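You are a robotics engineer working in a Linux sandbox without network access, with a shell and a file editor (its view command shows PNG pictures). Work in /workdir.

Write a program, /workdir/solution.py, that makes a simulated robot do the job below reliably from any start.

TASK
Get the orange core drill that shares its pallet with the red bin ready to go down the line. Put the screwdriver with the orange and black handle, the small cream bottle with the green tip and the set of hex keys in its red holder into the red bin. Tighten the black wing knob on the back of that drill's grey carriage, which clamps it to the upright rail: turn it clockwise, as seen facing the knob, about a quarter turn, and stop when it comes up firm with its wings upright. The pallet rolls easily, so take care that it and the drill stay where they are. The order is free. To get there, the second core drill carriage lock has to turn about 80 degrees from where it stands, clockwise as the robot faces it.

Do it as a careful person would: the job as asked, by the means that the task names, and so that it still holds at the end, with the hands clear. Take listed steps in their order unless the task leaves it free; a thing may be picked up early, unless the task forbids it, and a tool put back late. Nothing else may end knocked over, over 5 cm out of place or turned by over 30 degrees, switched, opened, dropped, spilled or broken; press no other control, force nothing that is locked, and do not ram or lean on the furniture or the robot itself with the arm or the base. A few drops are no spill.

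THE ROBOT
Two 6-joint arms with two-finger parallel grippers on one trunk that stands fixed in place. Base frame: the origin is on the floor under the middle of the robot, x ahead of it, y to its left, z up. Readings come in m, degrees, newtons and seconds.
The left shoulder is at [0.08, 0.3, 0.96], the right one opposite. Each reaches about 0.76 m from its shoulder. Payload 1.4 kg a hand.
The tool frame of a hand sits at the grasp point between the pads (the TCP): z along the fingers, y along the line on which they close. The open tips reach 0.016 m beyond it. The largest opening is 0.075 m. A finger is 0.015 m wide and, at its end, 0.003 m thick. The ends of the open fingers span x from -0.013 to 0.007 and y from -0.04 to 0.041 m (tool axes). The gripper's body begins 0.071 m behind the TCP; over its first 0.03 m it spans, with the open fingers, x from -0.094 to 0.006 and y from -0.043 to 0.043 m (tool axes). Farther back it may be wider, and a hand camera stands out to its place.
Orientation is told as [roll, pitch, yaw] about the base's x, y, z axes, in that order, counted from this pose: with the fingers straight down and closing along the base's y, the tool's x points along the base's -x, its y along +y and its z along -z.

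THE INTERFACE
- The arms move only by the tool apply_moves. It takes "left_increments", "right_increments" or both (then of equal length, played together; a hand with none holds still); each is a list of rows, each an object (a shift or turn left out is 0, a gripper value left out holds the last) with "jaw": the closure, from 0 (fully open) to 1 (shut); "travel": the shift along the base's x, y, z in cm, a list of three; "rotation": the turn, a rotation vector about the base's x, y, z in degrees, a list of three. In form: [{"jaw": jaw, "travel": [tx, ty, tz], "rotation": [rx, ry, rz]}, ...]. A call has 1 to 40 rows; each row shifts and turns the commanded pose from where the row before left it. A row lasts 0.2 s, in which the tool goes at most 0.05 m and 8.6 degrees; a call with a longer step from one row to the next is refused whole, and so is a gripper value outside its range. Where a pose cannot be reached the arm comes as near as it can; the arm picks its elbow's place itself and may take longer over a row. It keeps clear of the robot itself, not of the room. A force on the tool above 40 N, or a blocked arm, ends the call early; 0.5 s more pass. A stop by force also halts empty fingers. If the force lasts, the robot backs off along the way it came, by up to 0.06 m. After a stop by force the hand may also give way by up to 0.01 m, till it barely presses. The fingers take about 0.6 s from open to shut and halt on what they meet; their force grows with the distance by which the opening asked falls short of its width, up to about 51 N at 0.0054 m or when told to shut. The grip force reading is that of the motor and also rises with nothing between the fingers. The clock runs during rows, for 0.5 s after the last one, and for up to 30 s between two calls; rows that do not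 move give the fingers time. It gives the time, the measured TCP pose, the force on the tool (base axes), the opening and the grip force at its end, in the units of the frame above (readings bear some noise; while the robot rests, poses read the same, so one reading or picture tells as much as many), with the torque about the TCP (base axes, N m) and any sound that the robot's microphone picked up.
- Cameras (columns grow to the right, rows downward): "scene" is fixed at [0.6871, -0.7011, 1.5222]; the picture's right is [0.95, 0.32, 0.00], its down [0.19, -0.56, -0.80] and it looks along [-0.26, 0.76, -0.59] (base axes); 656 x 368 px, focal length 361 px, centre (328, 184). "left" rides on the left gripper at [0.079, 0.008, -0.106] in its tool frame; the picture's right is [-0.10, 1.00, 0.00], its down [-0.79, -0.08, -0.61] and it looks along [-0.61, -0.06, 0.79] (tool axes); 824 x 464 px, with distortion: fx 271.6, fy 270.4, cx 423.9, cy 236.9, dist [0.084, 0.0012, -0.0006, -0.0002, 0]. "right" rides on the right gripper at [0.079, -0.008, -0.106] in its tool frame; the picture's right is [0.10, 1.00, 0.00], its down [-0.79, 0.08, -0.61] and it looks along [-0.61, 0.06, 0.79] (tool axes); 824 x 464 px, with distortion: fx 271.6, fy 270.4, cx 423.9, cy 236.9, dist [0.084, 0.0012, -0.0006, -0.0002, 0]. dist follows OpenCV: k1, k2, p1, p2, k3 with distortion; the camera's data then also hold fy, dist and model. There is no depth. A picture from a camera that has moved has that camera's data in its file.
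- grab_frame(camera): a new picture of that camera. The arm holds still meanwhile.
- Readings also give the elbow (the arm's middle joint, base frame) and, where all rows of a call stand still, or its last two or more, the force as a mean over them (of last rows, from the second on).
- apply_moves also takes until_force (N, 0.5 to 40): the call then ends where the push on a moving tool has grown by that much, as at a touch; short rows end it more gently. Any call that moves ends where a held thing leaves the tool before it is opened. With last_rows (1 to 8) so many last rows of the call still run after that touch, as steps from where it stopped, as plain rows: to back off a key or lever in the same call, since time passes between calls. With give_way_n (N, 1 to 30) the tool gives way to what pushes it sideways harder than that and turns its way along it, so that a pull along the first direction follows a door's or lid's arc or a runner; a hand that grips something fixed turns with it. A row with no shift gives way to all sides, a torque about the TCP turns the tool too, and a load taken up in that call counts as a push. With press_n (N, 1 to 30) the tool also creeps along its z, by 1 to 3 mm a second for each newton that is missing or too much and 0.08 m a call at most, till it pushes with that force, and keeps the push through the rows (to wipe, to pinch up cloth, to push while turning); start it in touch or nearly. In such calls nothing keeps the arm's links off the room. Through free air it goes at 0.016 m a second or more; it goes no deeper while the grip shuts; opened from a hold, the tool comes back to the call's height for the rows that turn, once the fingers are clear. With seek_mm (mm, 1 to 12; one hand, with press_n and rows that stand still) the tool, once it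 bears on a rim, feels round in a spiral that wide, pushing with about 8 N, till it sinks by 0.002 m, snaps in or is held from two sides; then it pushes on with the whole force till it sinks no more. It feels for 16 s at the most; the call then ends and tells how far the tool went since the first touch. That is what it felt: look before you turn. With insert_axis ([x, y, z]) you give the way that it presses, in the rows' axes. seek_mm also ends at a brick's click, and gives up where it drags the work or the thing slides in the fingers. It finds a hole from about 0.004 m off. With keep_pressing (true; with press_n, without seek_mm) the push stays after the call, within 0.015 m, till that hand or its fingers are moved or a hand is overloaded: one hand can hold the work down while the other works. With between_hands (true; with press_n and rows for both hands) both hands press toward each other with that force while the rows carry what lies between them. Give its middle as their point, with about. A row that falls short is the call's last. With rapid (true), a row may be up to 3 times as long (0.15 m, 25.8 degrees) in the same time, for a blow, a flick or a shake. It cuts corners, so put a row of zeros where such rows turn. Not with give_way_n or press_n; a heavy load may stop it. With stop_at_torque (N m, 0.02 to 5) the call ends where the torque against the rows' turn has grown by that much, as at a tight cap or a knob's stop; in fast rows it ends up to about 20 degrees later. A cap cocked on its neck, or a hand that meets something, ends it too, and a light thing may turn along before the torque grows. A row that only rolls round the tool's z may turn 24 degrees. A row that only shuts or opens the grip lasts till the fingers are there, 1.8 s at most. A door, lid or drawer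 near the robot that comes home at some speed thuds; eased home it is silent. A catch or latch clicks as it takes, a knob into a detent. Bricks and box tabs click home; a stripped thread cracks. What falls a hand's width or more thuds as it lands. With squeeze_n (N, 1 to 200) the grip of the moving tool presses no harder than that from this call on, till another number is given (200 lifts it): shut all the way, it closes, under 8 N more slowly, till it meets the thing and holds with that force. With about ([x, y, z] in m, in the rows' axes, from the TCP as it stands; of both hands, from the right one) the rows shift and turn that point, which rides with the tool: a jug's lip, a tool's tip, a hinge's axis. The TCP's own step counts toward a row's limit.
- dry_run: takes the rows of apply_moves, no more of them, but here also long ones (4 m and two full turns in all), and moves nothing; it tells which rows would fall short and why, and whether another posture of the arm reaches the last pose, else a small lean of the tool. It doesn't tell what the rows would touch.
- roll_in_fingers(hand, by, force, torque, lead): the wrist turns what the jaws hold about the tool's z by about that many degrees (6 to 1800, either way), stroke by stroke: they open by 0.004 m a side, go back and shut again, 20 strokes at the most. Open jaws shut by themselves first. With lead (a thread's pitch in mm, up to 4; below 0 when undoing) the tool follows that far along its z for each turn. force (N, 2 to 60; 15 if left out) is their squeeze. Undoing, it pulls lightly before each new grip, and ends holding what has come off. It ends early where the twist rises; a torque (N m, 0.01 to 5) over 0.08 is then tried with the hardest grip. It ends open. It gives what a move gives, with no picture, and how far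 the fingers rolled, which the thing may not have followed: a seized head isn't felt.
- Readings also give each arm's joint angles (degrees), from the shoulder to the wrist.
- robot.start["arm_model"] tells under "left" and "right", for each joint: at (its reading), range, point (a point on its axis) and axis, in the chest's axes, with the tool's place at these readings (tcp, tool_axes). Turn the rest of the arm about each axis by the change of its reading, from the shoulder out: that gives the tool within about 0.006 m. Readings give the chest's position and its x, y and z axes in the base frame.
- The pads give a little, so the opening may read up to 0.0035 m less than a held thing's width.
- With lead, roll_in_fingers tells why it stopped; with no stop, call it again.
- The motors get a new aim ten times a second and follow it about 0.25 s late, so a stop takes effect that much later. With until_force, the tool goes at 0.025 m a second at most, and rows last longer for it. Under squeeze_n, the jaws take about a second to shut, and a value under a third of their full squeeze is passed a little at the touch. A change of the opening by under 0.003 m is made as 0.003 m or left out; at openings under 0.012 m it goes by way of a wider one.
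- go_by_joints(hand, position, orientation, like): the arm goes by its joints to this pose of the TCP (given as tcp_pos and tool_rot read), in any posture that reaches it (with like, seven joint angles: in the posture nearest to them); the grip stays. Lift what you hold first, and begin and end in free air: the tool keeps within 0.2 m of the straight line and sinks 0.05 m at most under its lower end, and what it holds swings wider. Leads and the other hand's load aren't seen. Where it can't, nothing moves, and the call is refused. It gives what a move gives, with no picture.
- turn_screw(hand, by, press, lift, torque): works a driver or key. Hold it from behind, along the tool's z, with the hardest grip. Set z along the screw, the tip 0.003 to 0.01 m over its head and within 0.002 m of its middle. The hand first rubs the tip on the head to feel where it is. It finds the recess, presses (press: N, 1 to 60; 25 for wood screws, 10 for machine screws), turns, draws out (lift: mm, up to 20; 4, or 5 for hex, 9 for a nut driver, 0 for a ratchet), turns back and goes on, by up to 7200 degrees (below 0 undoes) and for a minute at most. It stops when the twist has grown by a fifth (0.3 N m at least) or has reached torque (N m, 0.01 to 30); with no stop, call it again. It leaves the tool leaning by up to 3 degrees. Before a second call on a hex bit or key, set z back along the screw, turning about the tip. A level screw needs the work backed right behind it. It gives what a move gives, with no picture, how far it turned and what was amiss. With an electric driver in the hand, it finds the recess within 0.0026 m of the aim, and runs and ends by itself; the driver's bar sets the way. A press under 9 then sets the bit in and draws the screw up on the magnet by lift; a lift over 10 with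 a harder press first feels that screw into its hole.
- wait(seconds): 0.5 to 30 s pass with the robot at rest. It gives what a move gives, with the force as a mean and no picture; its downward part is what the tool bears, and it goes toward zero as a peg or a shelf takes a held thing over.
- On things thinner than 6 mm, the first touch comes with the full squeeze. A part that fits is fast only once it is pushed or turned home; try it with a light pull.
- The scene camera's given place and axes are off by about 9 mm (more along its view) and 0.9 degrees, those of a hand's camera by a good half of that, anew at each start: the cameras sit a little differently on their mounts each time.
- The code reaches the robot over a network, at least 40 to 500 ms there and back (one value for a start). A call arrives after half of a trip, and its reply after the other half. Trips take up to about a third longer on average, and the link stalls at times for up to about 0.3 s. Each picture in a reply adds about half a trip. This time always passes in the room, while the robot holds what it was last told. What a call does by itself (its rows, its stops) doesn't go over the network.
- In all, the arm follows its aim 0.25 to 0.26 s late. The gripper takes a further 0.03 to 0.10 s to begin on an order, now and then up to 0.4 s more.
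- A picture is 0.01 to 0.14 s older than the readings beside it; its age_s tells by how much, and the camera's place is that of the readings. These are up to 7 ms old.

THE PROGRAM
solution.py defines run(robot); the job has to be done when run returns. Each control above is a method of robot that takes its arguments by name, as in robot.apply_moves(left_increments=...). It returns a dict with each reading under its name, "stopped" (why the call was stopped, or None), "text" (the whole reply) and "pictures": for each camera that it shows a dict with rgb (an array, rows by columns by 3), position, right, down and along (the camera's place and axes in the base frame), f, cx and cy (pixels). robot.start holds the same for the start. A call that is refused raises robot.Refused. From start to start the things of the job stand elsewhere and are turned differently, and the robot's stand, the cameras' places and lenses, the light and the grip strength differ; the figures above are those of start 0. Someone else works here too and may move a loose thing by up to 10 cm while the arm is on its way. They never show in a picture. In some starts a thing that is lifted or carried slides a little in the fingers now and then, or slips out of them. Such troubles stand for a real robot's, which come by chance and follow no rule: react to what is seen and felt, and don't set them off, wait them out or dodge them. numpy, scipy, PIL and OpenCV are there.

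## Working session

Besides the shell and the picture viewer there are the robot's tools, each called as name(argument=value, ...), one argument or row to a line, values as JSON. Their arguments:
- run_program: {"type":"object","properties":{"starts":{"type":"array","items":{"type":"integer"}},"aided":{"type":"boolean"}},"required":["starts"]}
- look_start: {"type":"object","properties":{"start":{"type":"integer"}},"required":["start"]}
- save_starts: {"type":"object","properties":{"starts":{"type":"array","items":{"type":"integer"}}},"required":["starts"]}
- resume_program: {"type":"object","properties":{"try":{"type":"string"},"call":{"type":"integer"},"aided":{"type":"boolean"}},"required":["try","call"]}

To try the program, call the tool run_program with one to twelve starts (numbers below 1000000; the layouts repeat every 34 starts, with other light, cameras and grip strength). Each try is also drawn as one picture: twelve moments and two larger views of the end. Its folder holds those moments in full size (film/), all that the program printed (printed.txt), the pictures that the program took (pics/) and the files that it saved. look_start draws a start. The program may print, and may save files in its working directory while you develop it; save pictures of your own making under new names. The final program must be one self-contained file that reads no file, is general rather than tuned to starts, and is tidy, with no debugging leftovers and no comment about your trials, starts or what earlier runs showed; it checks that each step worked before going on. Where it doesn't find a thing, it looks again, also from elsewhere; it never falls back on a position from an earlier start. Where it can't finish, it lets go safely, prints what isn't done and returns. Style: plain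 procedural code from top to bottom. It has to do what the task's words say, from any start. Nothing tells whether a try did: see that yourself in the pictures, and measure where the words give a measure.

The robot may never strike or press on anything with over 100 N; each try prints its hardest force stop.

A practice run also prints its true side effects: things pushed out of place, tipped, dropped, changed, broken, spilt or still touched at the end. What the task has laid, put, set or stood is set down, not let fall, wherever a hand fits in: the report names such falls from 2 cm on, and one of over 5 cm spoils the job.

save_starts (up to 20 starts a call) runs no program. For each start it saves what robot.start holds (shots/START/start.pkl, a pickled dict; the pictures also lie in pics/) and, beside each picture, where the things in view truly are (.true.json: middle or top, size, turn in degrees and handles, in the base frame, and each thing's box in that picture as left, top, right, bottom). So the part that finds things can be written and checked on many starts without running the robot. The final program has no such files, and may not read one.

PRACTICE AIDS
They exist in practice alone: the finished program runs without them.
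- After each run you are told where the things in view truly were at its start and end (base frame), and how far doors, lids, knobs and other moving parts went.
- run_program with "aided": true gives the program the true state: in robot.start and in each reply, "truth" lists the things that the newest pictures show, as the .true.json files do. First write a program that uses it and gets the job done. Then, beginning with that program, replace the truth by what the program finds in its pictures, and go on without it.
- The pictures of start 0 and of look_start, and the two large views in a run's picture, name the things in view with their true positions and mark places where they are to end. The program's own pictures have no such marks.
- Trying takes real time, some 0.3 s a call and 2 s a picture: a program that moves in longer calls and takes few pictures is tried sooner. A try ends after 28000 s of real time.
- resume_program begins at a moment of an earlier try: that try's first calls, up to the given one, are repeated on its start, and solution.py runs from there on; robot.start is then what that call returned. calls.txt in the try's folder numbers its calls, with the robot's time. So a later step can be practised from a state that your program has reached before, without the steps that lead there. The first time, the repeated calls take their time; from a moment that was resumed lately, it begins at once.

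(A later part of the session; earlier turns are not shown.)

```bash
cd /workdir && cat src/30_pictures.py src/35_finding.py
```

```text
# ---------------------------------------------------------------- pictures and calibration

STRIDE = 2
CELL = 0.002
MAT_GRID = np.stack(np.meshgrid(np.arange(0.3, 1.0, CELL), np.arange(-0.44, 0.4, CELL), MAT_Z,
                                indexing="ij"), -1)[:, :, 0]
PALM_CORNERS = np.array([[x, y, z] for x in (-0.09, 0.006) for y in (-0.045, 0.045) for z in (-0.06, -0.13)])
HUES = ((RED, -20, 11, 0.33, 0.14), (ORANGE, 11, 44, 0.27, 0.25), (YELLOW, 44, 72, 0.3, 0.45),
        (GREEN, 95, 149, 0.42, 0.16), (TEAL, 149, 185, 0.42, 0.2), (BLUE, 195, 240, 0.3, 0.5))


def blur(image, sigma):
    return cv2.GaussianBlur(image, (0, 0), sigma)


def grown(mask, by):
    return cv2.dilate(mask.astype(np.uint8), np.ones((2 * by + 1,) * 2, np.uint8)) > 0


def pixels(view, points):
    """The columns and rows at which points of the camera's frame show."""
    fx, fy, cx, cy, k1, k2, p1, p2 = view.lens
    depth = np.maximum(points[..., 2], 0.001)
    x, y = points[..., 0] / depth, points[..., 1] / depth
    r2 = np.minimum(x * x + y * y, 9)
    stretch = 1 + (k1 + k2 * r2) * r2 + 2 * p1 * y + 2 * p2 * x
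    return fx * (x * stretch + p2 * r2) + cx, fy * (y * stretch + p1 * r2) + cy


@cache
def ray_grid(lens, shape):
    """The directions in the camera's frame of every STRIDE-th pixel, as columns."""
    fx, fy, cx, cy, *distortion = lens
    grid = np.float32(np.mgrid[:shape[0]:STRIDE, :shape[1]:STRIDE][::-1].reshape(2, -1).T)
    flat = cv2.undistortPoints(grid[:, None], np.array([[fx, 0, cx], [0, fy, cy], [0, 0, 1]]), np.array(distortion))
    return np.float32([*flat[:, 0].T, np.ones(len(flat))])


def silhouette(view, pose, points):
    """The pixels covered by a convex body, given by its points and their frame in the camera's."""
    points = placed(pose, points)
    points = points[points[:, 2] > 0.3 * norm(points, axis=1)]
    mask = np.zeros(view.shape, np.uint8)
    if len(points):
        cv2.fillConvexPoly(mask, cv2.convexHull(np.int32(pixels(view, points)).T.copy()), 1)
    return mask > 0


def classify(rgb, mat_colour):
    """Each pixel's colour; greys count by how much brighter or more creamy they are than the mat."""
    hue, saturation, value = cv2.split(cv2.cvtColor(blur(rgb, 0.6), cv2.COLOR_RGB2HSV))
    red, green, blue = cv2.split(blur(rgb, 1.5) * mat_colour.mean() / mat_colour)
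    colours = np.digitize(value, 1.4 * mat_colour.max() + np.array([0.06, 0.22])).astype(np.uint8)
    colours[np.minimum(red, green) - blue > 0.035 * (value + 0.15)] = PALE
    for colour, first, last, least_saturation, least_value in HUES:
        colours[((hue - first) % 360 < last - first) & (saturation > least_saturation)
                & (value > least_value)] = colour
    return colours


def read_camera(picture):
    axes = Rotation.from_matrix(np.transpose([picture["right"], picture["down"], picture["along"]]))
    return frame(picture["position"], axes.as_matrix())


def add_view(job, hand, picture):
    """Keeps a picture: its colours, with the fingers masked, and the pixels that may be bare mat."""
    rgb, mount = np.float32(picture["rgb"]) / 255, job.mount[hand]
    view = SimpleNamespace(
        hand=hand, joints=joints_for(hand, NO_FLAWS, read_camera(picture) @ inv(mount)), play=np.zeros(6),
        lens=tuple(float(value) for value in (*map(picture.get, ("f", "fy", "cx", "cy")), *picture["dist"][:4])),
        shape=rgb.shape[:2], links=[])
    view.camera = camera_pose(job, view, np.r_[job.fit[hand], view.play])
    tool = inv(nudged(mount, job.flaws[hand][6:12]))
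    parts = [*np.split(finger_points(job.opening[hand]), 2), PALM_CORNERS]
    fingers = grown(np.any([silhouette(view, tool, part) for part in parts], 0), 6 if job.calibrated else 14)
    smooth = blur(rgb, 1)
    view.shade = np.log(smooth.mean(2) + 0.04)
    edges = np.hypot(cv2.Sobel(view.shade, -1, 1, 0), cv2.Sobel(view.shade, -1, 0, 1)) / 8
    colourful = np.ptp(smooth, axis=2) > 0.3 * (smooth.max(2) + 0.08)
    view.bare = ~grown(colourful | (edges > 0.09) | (smooth.mean(2) > 0.67) | fingers, 3)
    mat = view.bare & silhouette(view, inv(view.camera), MAT_GRID[50:250:5, ::5].reshape(-1, 3))
    if mat.sum() > 3000:
        job.mat_colour[hand] = np.median(smooth[mat], axis=0) + 0.001
    view.colours = np.where(fingers, UNSEEN, classify(rgb, job.mat_colour[hand]))[::STRIDE, ::STRIDE].ravel()
    view.ways = ray_grid(view.lens, view.shape)
    job.views.append(view)
    return view


def camera_pose(job, view, fit):
    """Where a view's camera was, given its arm's flaws and its own play in units of their sizes."""
    flaws = fit[..., :18] * FLAW_SIZE
    tool = tool_pose(view.hand, flaws, view.joints + fit[..., 18:] * PLAY_SIZE)
    return tool @ nudged(job.mount[view.hand], flaws[..., 6:12])


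def mat_texture(view):
    """The mat's mottling as seen from straight above."""
    columns, rows = np.float32(pixels(view, placed(inv(view.camera), MAT_GRID)))
    steep = unit(MAT_GRID - view.camera[:3, 3])[..., 2] < -0.3
    valid = np.float32((cv2.remap(np.float32(view.bare), columns, rows, cv2.INTER_LINEAR) > 0.99) & steep)
    shade = cv2.remap(view.shade, columns, rows, cv2.INTER_LINEAR) * valid
    fine, coarse = (blur(shade, sigma) / (blur(valid, sigma) + 1e-6) for sigma in (1, 4))
    mottle = (fine - coarse) * valid
    mottle /= np.sqrt(blur(mottle**2, 6) / (blur(valid, 6) + 1e-6) + 0.004**2)
    return SimpleNamespace(mottle=np.clip(mottle, -2.5, 2.5), valid=valid, camera=view.camera)


def match_textures(one, other, reach, half=12):
    """The same spots of the mat in each of two cameras' frames, or None where too few agree."""
    side = 2 * half + 1
    shared = cv2.blur(one.valid * other.valid, (side, side))
    padded = np.pad(other.mottle, reach)
    pairs = []
    for i, j in np.argwhere(shared[half:-half:half, half:-half:half] > 0.6) * half:
        likeness = cv2.matchTemplate(padded[i:i + side + 2 * reach, j:j + side + 2 * reach],
                                     one.mottle[i:i + side, j:j + side], cv2.TM_CCORR)
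        peak = np.array(np.unravel_index(likeness.argmax(), likeness.shape))
        if likeness.max() > 0.45 * side**2 * shared[i + half, j + half] and 0 < min(peak) <= max(peak) < 2 * reach:
            before, after = (likeness[tuple(peak[:, None] + step * np.eye(2, dtype=int))] for step in (-1, 1))
            shift = peak - reach + (after - before) / (4 * likeness.max() - 2 * after - 2 * before + 1e-6)
            pairs.append(np.array([i, j]) + half + [0 * shift, shift])
    if len(pairs) < 10:
        return None
    pairs = np.stack(pairs, 1)
    agree = cv2.findHomography(pairs[0], pairs[1], cv2.RANSAC, 1.0)[1]
    if agree is None or agree.sum() < max(10, 0.3 * len(agree)):
        return None
    spots = MAT_GRID[0, 0] + np.pad(pairs[:, agree[:, 0] > 0] * CELL, ((0, 0), (0, 0), (0, 1)))
    return placed(inv(one.camera), spots[0]), placed(inv(other.camera), spots[1])


def link_view(job, index, reach, most):
    """Ties a view to the earlier ones that share most of the mat with it."""
    view = job.views[index]
    view.texture, view.links = mat_texture(view), []
    shared = [(other.texture.valid * view.texture.valid).sum() for other in job.views[:index]]
    for earlier in np.argsort(shared)[::-1][:most]:
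        spots = match_textures(view.texture, job.views[earlier].texture, reach)
        if spots is not None:
            view.links.append((earlier, *spots))


def on_mat(camera, directions):
    """Where a camera's rays meet the mat, and how that changes as the camera is nudged."""
    way = directions @ camera[:3, :3].T
    way = way * (MAT_Z - camera[2, 3]) / way[:, 2:]
    by_shift = np.eye(2, 3) - (way[:, :2] / way[:, 2:])[:, :, None] * Z
    return camera[:2, 3] + way[:, :2], np.concatenate([by_shift, np.cross(way[:, None], by_shift)], -1)


def calibrate(job, rounds):
    """Fits the arms' flaws and each view's play so that all views agree about the mat."""
    fit = np.concatenate([job.fit[hand] for hand in HANDS] + [view.play for view in job.views])
    slots = [np.r_[np.arange(18) + 18 * list(HANDS).index(view.hand), np.arange(6) + 36 + 6 * i]
             for i, view in enumerate(job.views)]
    for _ in range(rounds):
        cameras = np.array([camera_pose(job, view, fit[slot] + 0.01 * np.eye(25, 24, -1))
                            for view, slot in zip(job.views, slots)])
        slopes = difference(cameras[:, 1:], cameras[:, :1]) / 0.01
        curvature, gradient = np.eye(len(fit)), fit.copy()
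        for a, view in enumerate(job.views):
            for b, spots_a, spots_b in view.links:
                (at_a, by_a), (at_b, by_b) = on_mat(cameras[a, 0], spots_a), on_mat(cameras[b, 0], spots_b)
                error, slope = at_a - at_b, np.concatenate([by_a, -by_b], -1)
                # Errors count relative to the cameras' height, or the fit would shrink the scene.
                slope[:, :, [2, 8]] -= error[:, :, None] / (cameras[[a, b], 0, 2, 3] - MAT_Z).sum()
                size = norm(error, axis=1)
                weighted = slope * (0.15 / (max(0.001, np.median(size))**2 + size**2))[:, None, None]
                chain = np.zeros((12, len(fit)))
                chain[:6, slots[a]], chain[6:, slots[b]] = slopes[a].T, slopes[b].T
                curvature += chain.T @ np.tensordot(weighted, slope, ([0, 1], [0, 1])) @ chain
                gradient += np.tensordot(error, weighted) @ chain
        fit -= np.linalg.solve(curvature, gradient)
    for view, slot in zip(job.views, slots):
        job.fit[view.hand], view.play = fit[slot[:18]], fit[slot[18:]]
        job.flaws[view.hand] = job.fit[view.hand] * FLAW_SIZE + np.pad(view.play * PLAY_SIZE, (0, 12))
        view.camera = camera_pose(job, view, fit[slot])
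# ---------------------------------------------------------------- finding things

STIFFNESS = 40.0
GOOD_AGREEMENT = 0.3


def glimpse(job, view, name):
    """A view's rays, each with its colour, and with the depth and agreement of what else it meets.

    For the knob, dark is whatever is thin and darker than its surroundings.
    """
    eye, ways = view.camera[:3, 3], np.float32(view.camera[:3, :3]) @ view.ways
    colours, depth = view.colours, np.full(len(view.colours), np.inf, np.float32)
    ahead = eye[0] + ways[0] * (eye[2] - MAT_Z) / np.maximum(-ways[2], 1e-6)
    paint = np.where((ways[2] < 0) & (ahead > 0.37) & (ahead < 1.05), PLAIN, CLUTTER)
    if name == "knob":
        away = norm(job.pose["drill"][:3, 3] + KNOB_HEIGHT * Z - eye)
        window = np.ones((int(0.013 * view.lens[0] / max(away, 0.1)) * 2 + 1,) * 2)
        darker = cv2.morphologyEx(view.shade, cv2.MORPH_BLACKHAT, window)[::STRIDE, ::STRIDE].ravel() > 0.45
        colours = np.where(colours == UNSEEN, UNSEEN, np.where(darker, DARK, PALE))
    for other in sorted(job.pose.keys() - job.lost - {name, "knob"}) if name != "knob" else ():
        its_depth, its_paint = cast(THINGS[other].parts, job.pose[other], eye, ways)
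        paint, depth = np.where(its_depth < depth, its_paint, paint), np.minimum(depth, its_depth)
    explained = np.maximum(AGREEMENT[paint, colours], np.float32(-0.5) * (paint == PLASTIC)) * (name != "knob")
    return SimpleNamespace(view=view, eye=eye, ways=ways, colours=colours, depth=depth, explained=explained)


def narrowed(sight, name, pose, margin, count=1500):
    """Some of a sight's rays that pass near a thing, each standing for the same area on it, in mm^2."""
    parts = [part for part in THINGS[name].parts if part.paint > CLUTTER]
    depth = cast(parts, pose, sight.eye, sight.ways, margin)[0] + margin
    near = np.flatnonzero((depth < sight.depth + margin) & (sight.colours != UNSEEN))
    areas = (1000 * STRIDE * np.maximum(depth[near], 0.04) / sight.view.lens[0])**2 / norm(sight.ways[:, near], axis=0)
    chosen = near[np.searchsorted(np.cumsum(areas), np.linspace(0, 0.9999, count) * areas.sum())[:len(near) and count]]
    return SimpleNamespace(eye=sight.eye, ways=sight.ways[:, chosen], colours=sight.colours[chosen],
                           depth=sight.depth[chosen], explained=sight.explained[chosen], unit=areas.sum() / count)


def shown_paint(sight, name, poses):
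    depth, paint = cast(THINGS[name].parts, poses, sight.eye, sight.ways)
    return np.where((depth < sight.depth + 0.004) & (paint > CLUTTER), paint, PLAIN)


def support(sights, name, poses):
    """The area that speaks for each pose of a thing, less that which speaks against it."""
    total = np.zeros(poses.shape[:-2])
    for sight in sights:
        paint = shown_paint(sight, name, poses)
        total += sight.unit * ((AGREEMENT[paint, sight.colours] - sight.explained) * (paint != PLAIN)).sum(-1)
    return total


def judge(sights, name, pose):
    """The area of a thing that should show, its mean agreement, and whether its telling colour is there."""
    cue_paint, cue_colours = THINGS[name].cue
    area, agreement, asked, told = sum((sight.unit * np.array([
        np.isin(paint, (PLAIN, RUBBER), invert=True), AGREEMENT[paint, sight.colours], paint == cue_paint,
        (paint == cue_paint) & np.isin(sight.colours, cue_colours) & (sight.explained < 0.8)]).sum(1)
        for sight in sights for paint in [shown_paint(sight, name, pose)]), np.full(4, 1e-6))
    return SimpleNamespace(area=area, agreement=agreement / area, telling=told > max(60, 0.2 * asked))


def refine(sights, name, pose, nudges, rounds=12, count=60):
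    """The best supported pose near this one, by mixing the given likely nudges."""
    def ranked(steps):
        poses = nudged(pose, steps @ nudges)
        sunk = np.maximum(MAT_Z - underside(name, poses), 0) / 0.001
        return steps[np.argsort(STIFFNESS * ((steps**2).sum(1) + sunk**2) - support(sights, name, poses))]
    mean, spread = np.zeros(len(nudges)), np.eye(len(nudges))
    for _ in range(rounds):
        best = ranked(rng.multivariate_normal(mean, spread, count))[:count // 5]
        spread = 0.3 * spread + 0.7 * (best - mean).T @ (best - mean) / len(best)
        mean = best.mean(0)
    return nudged(pose, ranked(np.array([mean, 0 * mean]))[0] @ nudges)


def freedom(job, name, pose):
    """The ways in which a thing may be off its pose, as rows of likely nudges."""
    shifts, turns = 0.003 * np.array([X, Y]), 2 * DEG * np.array([Z])
    if name == job.held:
        # Between the pads a thing can only slide downward and pivot.
        across = tool_now(job, job.holder)[:3, 1]
        down = unit(across * across[2] - Z)
        shifts, turns = np.array([0.005 * down, 0.001 * np.cross(down, across)]), 2.5 * DEG * across[None]
    elif name == "knob":
        shifts, turns = 0.003 * np.eye(3), 8 * DEG * pose[:3, :1].T
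    elif name == "drill":
        turns = turns / 10
    elif name != "bin" and over_bin(job, pose):
        shifts, turns = 0.003 * np.eye(3), 2.5 * DEG * np.eye(3)
    elif pose[2, 0] > 0.7:
        turns = turns[:0]
    return np.vstack([np.pad(shifts, ((0, 0), (0, 3))), np.pad(turns, ((0, 0), (3, 0)))])


def is_likely_place(job, name, poses):
    """The right drill is the one near the bin, and the things to put away are on its pallet."""
    if name == "bin":
        middle, half = (0.62, 0), (0.3, 0.45)
    elif name == "drill":
        middle, half = (0.62, job.pose["bin"][1, 3]), (0.3, 0.33)
    else:
        middle, half = job.pose["drill"][:2, 3] + (-0.12, -0.018), (0.27, 0.32)
    return np.all(np.abs(body_of(name, poses)[:, :2] - middle) < half, axis=1)


def guesses(job, name, sights, count=4000):
    """Poses at rest on the pallet that put a point of the thing's telling paint on a pixel of its colour."""
    if name == "knob":
        expected = job.pose.get("knob", job.pose["drill"] @ frame(KNOB_HEIGHT * Z))
        return nudged(expected, rng.normal(size=(count, 6)) * [0.012, 0.007, 0.003, 15 * DEG, 0, 0])
    thing, (points, paints) = THINGS[name], surface(name, 0.01)
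    marks, poses = points[paints == thing.cue[0]], [np.zeros((0, 4, 4))]
    heights = MAT_Z - extent(name, np.array(thing.rests))[0][:, 2]
    swivel = 2 * DEG if name == "drill" else np.pi
    for sight in sights:
        cues = np.flatnonzero(np.isin(sight.colours, thing.cue[1]) & (sight.explained < 0.5) & (sight.ways[2] < 0))
        if len(cues):
            ways = sight.ways[:, rng.choice(cues, 8 * count // len(sights))].T
            rest = rng.integers(len(heights), size=len(ways))
            axes = about(Z, rng.uniform(-swivel, swivel, len(ways))) @ np.array(thing.rests)[rest]
            mark = np.einsum("nij,nj->ni", axes, rng.choice(marks, len(ways)))
            reach = (heights[rest] + mark[:, 2] - sight.eye[2]) / ways[:, 2]
            tried = frame(sight.eye + ways * reach[:, None] - mark, axes)
            poses.append(tried[(reach > 0.03) & is_likely_place(job, name, tried)][:count // len(sights)])
    return np.concatenate(poses)


def rough_support(sights, name, poses):
    """A quick stand-in for support, from a few points of the thing."""
    points, paints = surface(name, 0.004 if name != "drill" else 0.02)
    few = rng.choice(np.flatnonzero(paints > CLUTTER), 100)
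    total = np.zeros(len(poses))
    for sight in sights:
        seen = placed(np.float32(inv(sight.view.camera) @ poses), np.float32(0.95 * points[few]))
        (columns, rows), (height, width) = pixels(sight.view, seen), sight.view.shape
        inside = (columns > 0) & (columns < width - STRIDE) & (rows > 0) & (rows < height - STRIDE)
        ray = (np.int32(rows / STRIDE + 0.5) * (width // STRIDE) + np.int32(columns / STRIDE + 0.5)) * inside
        gains = AGREEMENT[paints[few], sight.colours[ray]] - sight.explained[ray]
        total += (gains * (inside & (seen[..., 2] < sight.depth[ray] + 0.01))).sum(1)
    return total


def turned_over(name, pose):
    """All the ways in which a thing could rest with its body where this pose has it."""
    poses = np.array([at_rest(name, pose, about(Z, half_turn) @ rest)
                      for rest in THINGS[name].rests for half_turn in (0, np.pi)])
    poses[:, :2, 3] += (body_of(name, pose) - body_of(name, poses))[:, :2]
    return poses


def examine(job, name, sights, pose):
    """The best pose near a guess, its support, and whether it looks like the thing."""
    for boldness in (4, 1.5):
        near = [narrowed(sight, name, pose, 0.006 * boldness, 3000 // len(sights)) for sight in sights]
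        pose = refine(near, name, pose, boldness * freedom(job, name, pose), 10)
    verdict = judge(near, name, pose)
    return SimpleNamespace(pose=pose, support=support(near, name, pose),
                           fits=verdict.telling and verdict.agreement > GOOD_AGREEMENT)


def search(job, name, views):
    """Seeks a thing all over the pallet in these views; whether it was found."""
    sights = [glimpse(job, view, name) for view in views]
    poses, found = guesses(job, name, sights), []
    scores = rough_support(sights, name, poses)
    while np.any(np.isfinite(scores)) and len(found) < 4:
        pose = poses[scores.argmax()]
        alike = (norm(poses[:, :3, 3] - pose[:3, 3], axis=1) < 0.03) & (np.abs(poses[:, :3, 0] @ pose[:3, 0]) > 0.8)
        scores[alike] = -np.inf
        found.append(examine(job, name, sights, pose))
    if name in job.pose and over_bin(job, job.pose[name]):
        found.append(examine(job, name, sights, job.pose[name]))
    if found and name in TO_PUT_AWAY:
        likeliest = max(found, key=lambda find: find.support)
        found += [examine(job, name, sights, pose) for pose in turned_over(name, likeliest.pose)]
    found = [find for find in found if find.fits and find.support > 0]
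    if found:
        job.pose[name] = max(found, key=lambda find: find.support).pose
        job.lost.discard(name)
    return bool(found)


def follow(job, name, view):
    """Whether a new view shows a thing about where it was; if it has been moved or is gone, it is lost."""
    pose = job.pose[name]
    near = [narrowed(glimpse(job, view, name), name, pose, 0.025, 2500)]
    area = judge(near, name, pose).area
    if area < (120 if name == "knob" else 200):
        return False
    steady = refine(near, name, pose, freedom(job, name, pose))
    shifted = refine(near, name, steady, 4 * freedom(job, name, pose))
    best = shifted if support(near, name, shifted) > support(near, name, steady) + 120 + 0.04 * area else steady
    verdict = judge(near, name, best)
    fits = verdict.agreement > GOOD_AGREEMENT and verdict.area > area / 2
    moved = displacement(name, best, pose) > (0.025 if over_bin(job, pose) else 0.015)
    doubtful = moved or not (fits or verdict.telling)
    # A thing that is doubted time and again is just hard to see from here.
    if doubtful and area > 500 and name != job.held and job.doubts[name] < 4:
        job.doubts[name] += 1
        job.lost.add(name)
    elif fits:
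        job.pose[name] = best
    return fits and name not in job.lost


def displacement(name, new, old):
    """How far a thing's ends lie from where they were."""
    ends = np.outer([end[0] for end in extent(name, np.eye(3))], X)
    return norm(placed(new, ends) - placed(old, ends), axis=1).max()
```

```bash
cd /workdir && cat src/40_planning.py
```

```text
# ---------------------------------------------------------------- choosing grips and spots

# A grip and a spot are each made from six choices between -1 and 1, and rated by a cost: about 1
# for each margin that is just ample, and UNUSABLE or more where one is too small.
UNUSABLE = 100
RELAY_COST = 2.5
HOVER = 0.09
RELEASE_GAP = 0.006
TRUNK = (frame([0.02, 0, 0.87]), (0.12, 0.42, 0.04), False)
WHERE_THINGS_MAY_BE = (frame([0.65, 0, MAT_Z]), (0.3, 0.5, 0.125), False)
WHERE_DRILLS_MAY_BE = (frame([0.86, 0, 1.1]), (0.3, 1.0, 0.5), False)
# The part of the pallet that things may be put on, about the drill's origin.
FREE_MIDDLE, FREE_HALF = np.array([-0.04, -0.01]), np.array([0.22, 0.3])


def other_hand(hand):
    return "left" if hand == "right" else "right"


def tool_now(job, hand):
    return tool_pose(hand, job.flaws[hand], job.joints[hand])


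def obstacles(job, hand, without=(), into_bin=False):
    """The solids that a hand has to keep clear of; the other arm counts as parked."""
    other = other_hand(hand)
    elbow, _, tool = arm_frames(other, job.flaws[other], mirrored(other, PARKED))
    boxes = [TRUNK, (tool @ frame([-0.01, 0, -0.125]), (0.125, 0.055, 0.145), False),
             (elbow @ frame([-0.04, 0, 0.12], STANDING), (0.19, 0.06, 0.06), True)]
    for name in job.pose.keys() - job.lost - {job.held, *without}:
        if name != "bin":
            boxes += solids(name, job.pose[name])
        else:
            boxes += solids(name, job.pose[name])[1:] if into_bin else [(job.pose[name], BIN_SIZE / 2, False)]
    return boxes + [WHERE_DRILLS_MAY_BE] * ("drill" in job.lost)


def tightness(margin, ample, least):
    return np.where(margin > least, (ample / np.maximum(margin, least))**2, UNUSABLE + 20 * (least - margin) / ample)


def joint_cost(joints):
    margin = np.minimum(joints - LOWEST, HIGHEST - joints) * [1, 1, 0.35, 1, 1, 1]
    return tightness(margin.min(-1), 7 * DEG, 2.5 * DEG)


def arm_clearance(job, hand, joints, opening, boxes):
    """How near the arm comes to the solids or the mat; the fingers may come close to the mat."""
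    points = arm_points(hand, job.flaws[hand], joints, opening)
    over_mat = points[..., 2] - MAT_Z + np.where(ARM_RADII > 0, -0.004, 0.012)
    return (np.minimum(distance(points, boxes), over_mat) - ARM_RADII).min(-1)


def raised(tool, height):
    """The tool lifted, at first in the plane of its pads so that they slide off what is between them."""
    across = tool[..., :3, 1]
    return frame(Z * height - across * across[..., 2:] * np.minimum(height, 0.03)) @ tool


def visit_cost(job, hand, tools, openings, boxes, cost, tries):
    """The given costs plus that of coming down to each tool pose; only the most hopeful are tried."""
    low = joints_for(hand, job.flaws[hand], tools)
    high = joints_for(hand, job.flaws[hand], raised(tools, HOVER))
    cost = cost + np.maximum(joint_cost(low), joint_cost(high))
    tried = np.argsort(cost + rng.uniform(0, 4, len(cost)))[:tries]
    room = np.minimum(arm_clearance(job, hand, low[tried], openings[tried], boxes),
                      arm_clearance(job, hand, high[tried], openings[tried], boxes) - 0.006)
    short = norm((tool_pose(hand, job.flaws[hand], low[tried]) - tools[tried])[:, :3, 3], axis=1)
    total = np.full(len(cost), np.inf)
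    total[tried] = cost[tried] + tightness(room, 0.008, 0.002) + short / 0.0003
    return total


def any_choices(count):
    return rng.uniform(-1, 1, (count, 6))


def subset(options, index):
    return SimpleNamespace(**{key: values[index] for key, values in vars(options).items()})


def fittest(options, count):
    return subset(options, np.argsort(options.cost + rng.uniform(0, 2, len(options.cost)))[:count])


def polish(rate, choices, costs, generations=14):
    """The cheapest row of choices that breeding from the best of these comes to, and its cost."""
    for _ in range(generations):
        best = np.argsort(costs)[:20]
        parents = choices[rng.choice(best, (3, 120))]
        noise = rng.normal(size=parents[0].shape) * (rng.random(parents[0].shape) < 0.4)
        children = np.clip(parents[0] + (parents[1] - parents[2]) * rng.uniform(-1, 0.7, (120, 1)).clip(0)
                           + noise * 0.3 * 0.05**rng.random((120, 1)), -1, 1)
        choices, costs = np.r_[choices[best], children], np.r_[costs[best], rate(children)]
    return choices[[costs.argmin()]], costs.min()


def seated(name, in_hand):
    """Where a thing lies in the tool's frame once the shutting fingers have squared and centred it."""
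    axis = in_hand[..., :3, 0]
    along = -(in_hand[..., :3, 3] * axis).sum(-1, keepdims=True)
    pinched = (in_hand[..., :3, 3] + along * axis) * [1, 0, 1]
    square = unit(axis * [1, 0, 1])
    axes = swing(axis, square) @ in_hand[..., :3, :3]
    if name == "hex keys":
        roll = np.arctan2(axes[..., 1, 2], axes[..., 1, 1])
        axes = axes @ about(X, (roll + np.pi / 4) % (np.pi / 2) - np.pi / 4)
    return frame(pinched - along * square, axes)


def make_grips(name, pose, choices):
    """Ways to grip a thing that lies so: its pose in the tool's frame, its width and the opening."""
    along, tilt, side, skew, lean, gap = choices.T
    axis, standing = pose[:3, 0], pose[2, 0] > 0.7
    along, tilt = np.interp(along, (-1, 1), THINGS[name].span), (10 + 62 * tilt) * DEG
    skew, lean = DEG * np.array([45 * skew**3, 30 * lean**3]) * (not standing)
    heading = heading_of(pose)
    axes = (about(Z, np.pi * side if standing else heading + np.pi * (side > 0) + skew)
            @ about(X, lean) @ about(Y, np.pi - tilt))
    low, high = extent(name, (swing(axis, Z) if standing else about(Z, -heading)) @ pose[:3, :3])
    width = np.full(len(choices), high[1] - low[1])
    opening = np.minimum(width + 0.026 + 0.013 * gap, FULL_OPENING)
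    tools = frame(pose[:3, 3] + np.outer(along, axis) + 0.003 * axes[..., 0], axes)
    rise = np.maximum(underside(name, pose) + 0.003 - placed(tools, finger_points(opening))[..., 2].min(-1), 0)
    tools, own = raised(tools, rise[:, None]), solids(name, pose)
    room = np.minimum(distance(placed(tools, finger_points(opening)), own).min(-1),
                      (distance(placed(tools, PALM[:, :3]), own) - PALM[:, 3]).min(-1))
    awry = (skew / (14 * DEG))**2 + (lean / THINGS[name].lean)**2
    cost = tightness(room, 0.007, 0.003) + awry + (rise / 0.009)**4 + (tilt / (80 * DEG))**2 + choices[:, 0]**2
    return SimpleNamespace(choices=choices, grip=inv(tools) @ pose, width=width, opening=opening, awry=awry, cost=cost)


def make_picks(job, hand, name, choices, without=()):
    """Grips on a thing where it lies, with the cost of taking it so included."""
    pose = job.pose[name]
    grips, boxes = make_grips(name, pose, choices), obstacles(job, hand, [name, *without], over_bin(job, pose))
    grips.cost = visit_cost(job, hand, pose @ inv(grips.grip), grips.opening, boxes, grips.cost, 1000)
    return grips


def make_spots(job, name, goal, choices):
    """Poses in which to let a thing go, in the bin or on the pallet, at rest or very near it."""
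    yaw, pitch, roll, drop = choices[:, 2:].T
    lying = goal.rest[2, 0] < 0.7
    tipped = about(Y, 20 * DEG * pitch**3 * lying) @ about(X, 25 * DEG * roll**3 * lying)
    axes = about(Z, 1.1 * np.pi * yaw) @ tipped @ goal.rest
    low, high = extent(name, axes)
    height = 0.0015 - low[:, 2] + 0.035 * np.maximum(drop, 0)**2 * (lying and goal.into_bin)
    slack = (BIN_ROOM if goal.into_bin else FREE_HALF) - (high - low)[:, :2] / 2
    off = choices[:, :2] * np.maximum(slack - 0.004, 0)
    floor = (job.pose["bin"] @ frame((BIN_WALL - BIN_SIZE[2] / 2) * Z) if goal.into_bin
             else job.pose["drill"] @ frame([*FREE_MIDDLE, 0]))
    poses = floor @ frame(np.c_[off - (high + low)[:, :2] / 2, height], axes)
    fall = height + extent(name, goal.rest)[0][2]
    cost = (fall / 0.009)**2 + 8 * (fall > 0.017) + (name == "bottle" and lying) * 6
    if goal.into_bin:
        cost += tightness((slack - np.abs(off)).min(-1), 0.009, 0.002)
        for other in (job.pose.keys() & TO_PUT_AWAY) - {name}:
            # A lying thing may come to rest on another.
            sunk = frame(-0.009 * Z * lying) @ job.pose[other]
            cost += tightness(gap_between(name, poses, other, sunk), 0.005, 0.001) if over_bin(job, sunk) else 0
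    else:
        room = distance(placed(poses, OUTLINE[name]), obstacles(job, "left", [name])).min(-1)
        cost += tightness(room, 0.02, 0.01) + (fall / 0.006)**2 + goal.outlook(poses)
    return SimpleNamespace(choices=choices, pose=poses, cost=cost)


def gap_between(name, poses, other, its_pose):
    return np.minimum(distance(placed(poses, OUTLINE[name]), solids(other, its_pose)).min(-1),
                      distance(placed(inv(poses) @ its_pose, OUTLINE[other]), solids(name, frame())).min(-1))


def move_cost(job, hand, name, goal, grips, spots, tries=1500):
    """The cost of each grip and spot, and of setting the thing down so."""
    cost = grips.cost + spots.cost + 3 * goal.into_bin * grips.awry
    return visit_cost(job, hand, spots.pose @ inv(seated(name, grips.grip)), grips.width + 2 * RELEASE_GAP,
                      obstacles(job, hand, [name], goal.into_bin), cost, tries)


def pairs_of(grips, spots, count=12000):
    return rng.integers(len(grips.cost), size=count), rng.integers(len(spots.cost), size=count)


def best_move(job, name, picks, goal):
    """The cheapest hand, grip and spot that get a thing to a goal."""
    plans, spots = [], fittest(make_spots(job, name, goal, any_choices(4000)), 800)
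    for hand, grips in picks.items():
        i, j = pairs_of(grips, spots)
        choices, cost = polish(
            lambda rows: move_cost(job, hand, name, goal, make_picks(job, hand, name, rows[:, :6]),
                                   make_spots(job, name, goal, rows[:, 6:])),
            np.c_[grips.choices[i], spots.choices[j]], move_cost(job, hand, name, goal, subset(grips, i), subset(spots, j)))
        grip = subset(make_grips(name, job.pose[name], choices[:, :6]), 0)
        spot = make_spots(job, name, goal, choices[:, 6:]).pose[0]
        plans.append(SimpleNamespace(
            name=name, hand=hand, goal=goal, grip=grip.grip, width=grip.width, opening=grip.opening, cost=cost,
            choices=choices[0, 6:], spot=spot, release=spot @ inv(seated(name, grip.grip)), blocked=[]))
    return cheapest(plans)


def cheapest(plans):
    return min(plans, key=lambda plan: plan.cost, default=SimpleNamespace(cost=np.inf))


def possible_picks(job, name, without=()):
    """For each hand that can take a thing, its best grips."""
    picks = {}
    for hand in HANDS:
        grips = make_picks(job, hand, name, any_choices(4000), without)
        if grips.cost.min() > 12:
            choices, _ = polish(lambda rows: make_picks(job, hand, name, rows, without).cost,
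                                grips.choices, grips.cost, 30)
            noise = 0.1 * any_choices(600) * np.linspace(0, 1, 600)[:, None]
            grips = make_picks(job, hand, name, np.clip(choices + noise, -1, 1), without)
        if grips.cost.min() < UNUSABLE:
            picks[hand] = fittest(grips, min(400, (grips.cost < UNUSABLE).sum()))
    return picks


def resting(name, pose):
    """The ways to set a thing down that now lies so: its axes, with its length along x or upright."""
    axes = about(Z, -heading_of(pose)) @ pose[:3, :3]
    flat = max(about(X, np.arange(4) * np.pi / 2), key=lambda rest: (rest * axes).sum())
    if name != "hex keys":
        flat = swing(axes[:, 0], X) @ axes
    return [STANDING] * (name == "bottle") + [flat] * int(axes[2, 0] < 0.7)


def bin_goal(rest):
    return SimpleNamespace(into_bin=True, rest=rest)


def pallet_goal(rest, outlook=lambda poses: 0):
    """A place on the pallet; the outlook is the cost of going on from each pose."""
    return SimpleNamespace(into_bin=False, rest=rest, outlook=outlook)


def relay_goal(job, name, rest):
    """A place on the pallet from which the thing is easy to get into the bin, or else nearer to it."""
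    inside = fittest(make_spots(job, name, bin_goal(rest), any_choices(4000)), 800)
    spots = fittest(make_spots(job, name, pallet_goal(rest), any_choices(1500) * [1, 1, 1, 0, 0, 0]), 500)
    onward = np.full(len(spots.cost), np.inf)
    for hand in HANDS:
        grips = fittest(make_grips(name, frame(axes=rest), any_choices(1500)), 800)
        i, j = pairs_of(grips, inside)
        grips = subset(grips, i)
        grips.cost = move_cost(job, hand, name, bin_goal(rest), grips, subset(inside, j))
        grips = fittest(grips, 40)
        i, j = pairs_of(grips, spots)
        np.minimum.at(onward, j, visit_cost(job, hand, spots.pose[j] @ inv(grips.grip)[i], grips.opening[i],
                                            obstacles(job, hand, [name]), grips.cost[i], 3000))

    def outlook(poses):
        off = sum((((poses[:, None] - spots.pose)[..., :2, column] / scale)**2).sum(-1)
                  for column, scale in ((0, 0.2), (3, 0.025)))
        return np.minimum((0.7 * onward + off).min(1), 30 + 50 * norm(poses[:, :2, 3] - job.pose["bin"][:2, 3], axis=1))
    return pallet_goal(rest, outlook)


def aside_goal(job, name, away_from):
    """A place on the pallet well away from another thing, and toward the bin."""
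    def outlook(poses):
        apart = distance(poses[:, :3, 3], solids(away_from, job.pose[away_from]))
        near_bin = distance(poses[:, :3, 3], solids("bin", job.pose["bin"]))
        return tightness(apart, 0.12, 0.06) + tightness(near_bin, 0.05, 0.02) + 5 * near_bin
    return pallet_goal(resting(name, job.pose[name])[0], outlook)


def plan_toward_bin(job, name, picks):
    """The best way to put a thing into the bin, or else to a spot from which that can be done."""
    rests = resting(name, job.pose[name])
    direct = cheapest([best_move(job, name, picks, bin_goal(rest)) for rest in rests])
    reluctance = RELAY_COST * (1 + 2 * job.relays[name])
    if direct.cost < 7 + reluctance or not picks:
        return direct
    relay = best_move(job, name, picks, relay_goal(job, name, rests[0]))
    return relay if relay.cost + reluctance < direct.cost else direct


def ease_of(picks):
    return min([grips.cost.min() for grips in picks.values()], default=UNUSABLE)


def plan_next(job, to_do):
    """The next thing to move, and how. The long screwdriver goes in first and the tall bottle last."""
    for name in to_do:
        picks = possible_picks(job, name)
        for other in to_do if ease_of(picks) > 8 else ():
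            if other != name and job.relays[other] < 3 and ease_of(possible_picks(job, name, [other])) < ease_of(picks) - 5:
                aside = best_move(job, other, possible_picks(job, other), aside_goal(job, other, name))
                if aside.cost < min(ease_of(picks) + 3, 25):
                    return aside
        plan = plan_toward_bin(job, name, picks)
        if plan.cost < UNUSABLE:
            return plan
    raise Setback("no way to move the next thing was found")


def refit_spot(job, plan, goal):
    """Fits the plan's spot anew to how the thing now lies in the fingers; whether there is a usable one."""
    boxes = obstacles(job, plan.hand, [plan.name], goal.into_bin)

    def rate(rows):
        spots = make_spots(job, plan.name, goal, rows)
        change = difference(spots.pose, plan.spot)
        cost = spots.cost + np.minimum((norm(change[:, :3], axis=1) / 0.03)**2 + (norm(change[:, 3:], axis=1) / 0.4)**2, 5)
        for spot in plan.blocked:
            cost += 8 * (norm((spots.pose - spot)[:, :2, 3], axis=1) < 0.025)
        return visit_cost(job, plan.hand, spots.pose @ inv(job.grip), np.full(len(rows), plan.width + 2 * RELEASE_GAP),
                          boxes, cost, 600)
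    choices = np.r_[[plan.choices], any_choices(2500)]
    choices, plan.cost = polish(rate, choices, rate(choices))
    if plan.cost < UNUSABLE:
        plan.goal, plan.choices, plan.spot = goal, choices[0], make_spots(job, plan.name, goal, choices).pose[0]
        plan.release = plan.spot @ inv(job.grip)
    return plan.cost < UNUSABLE
```

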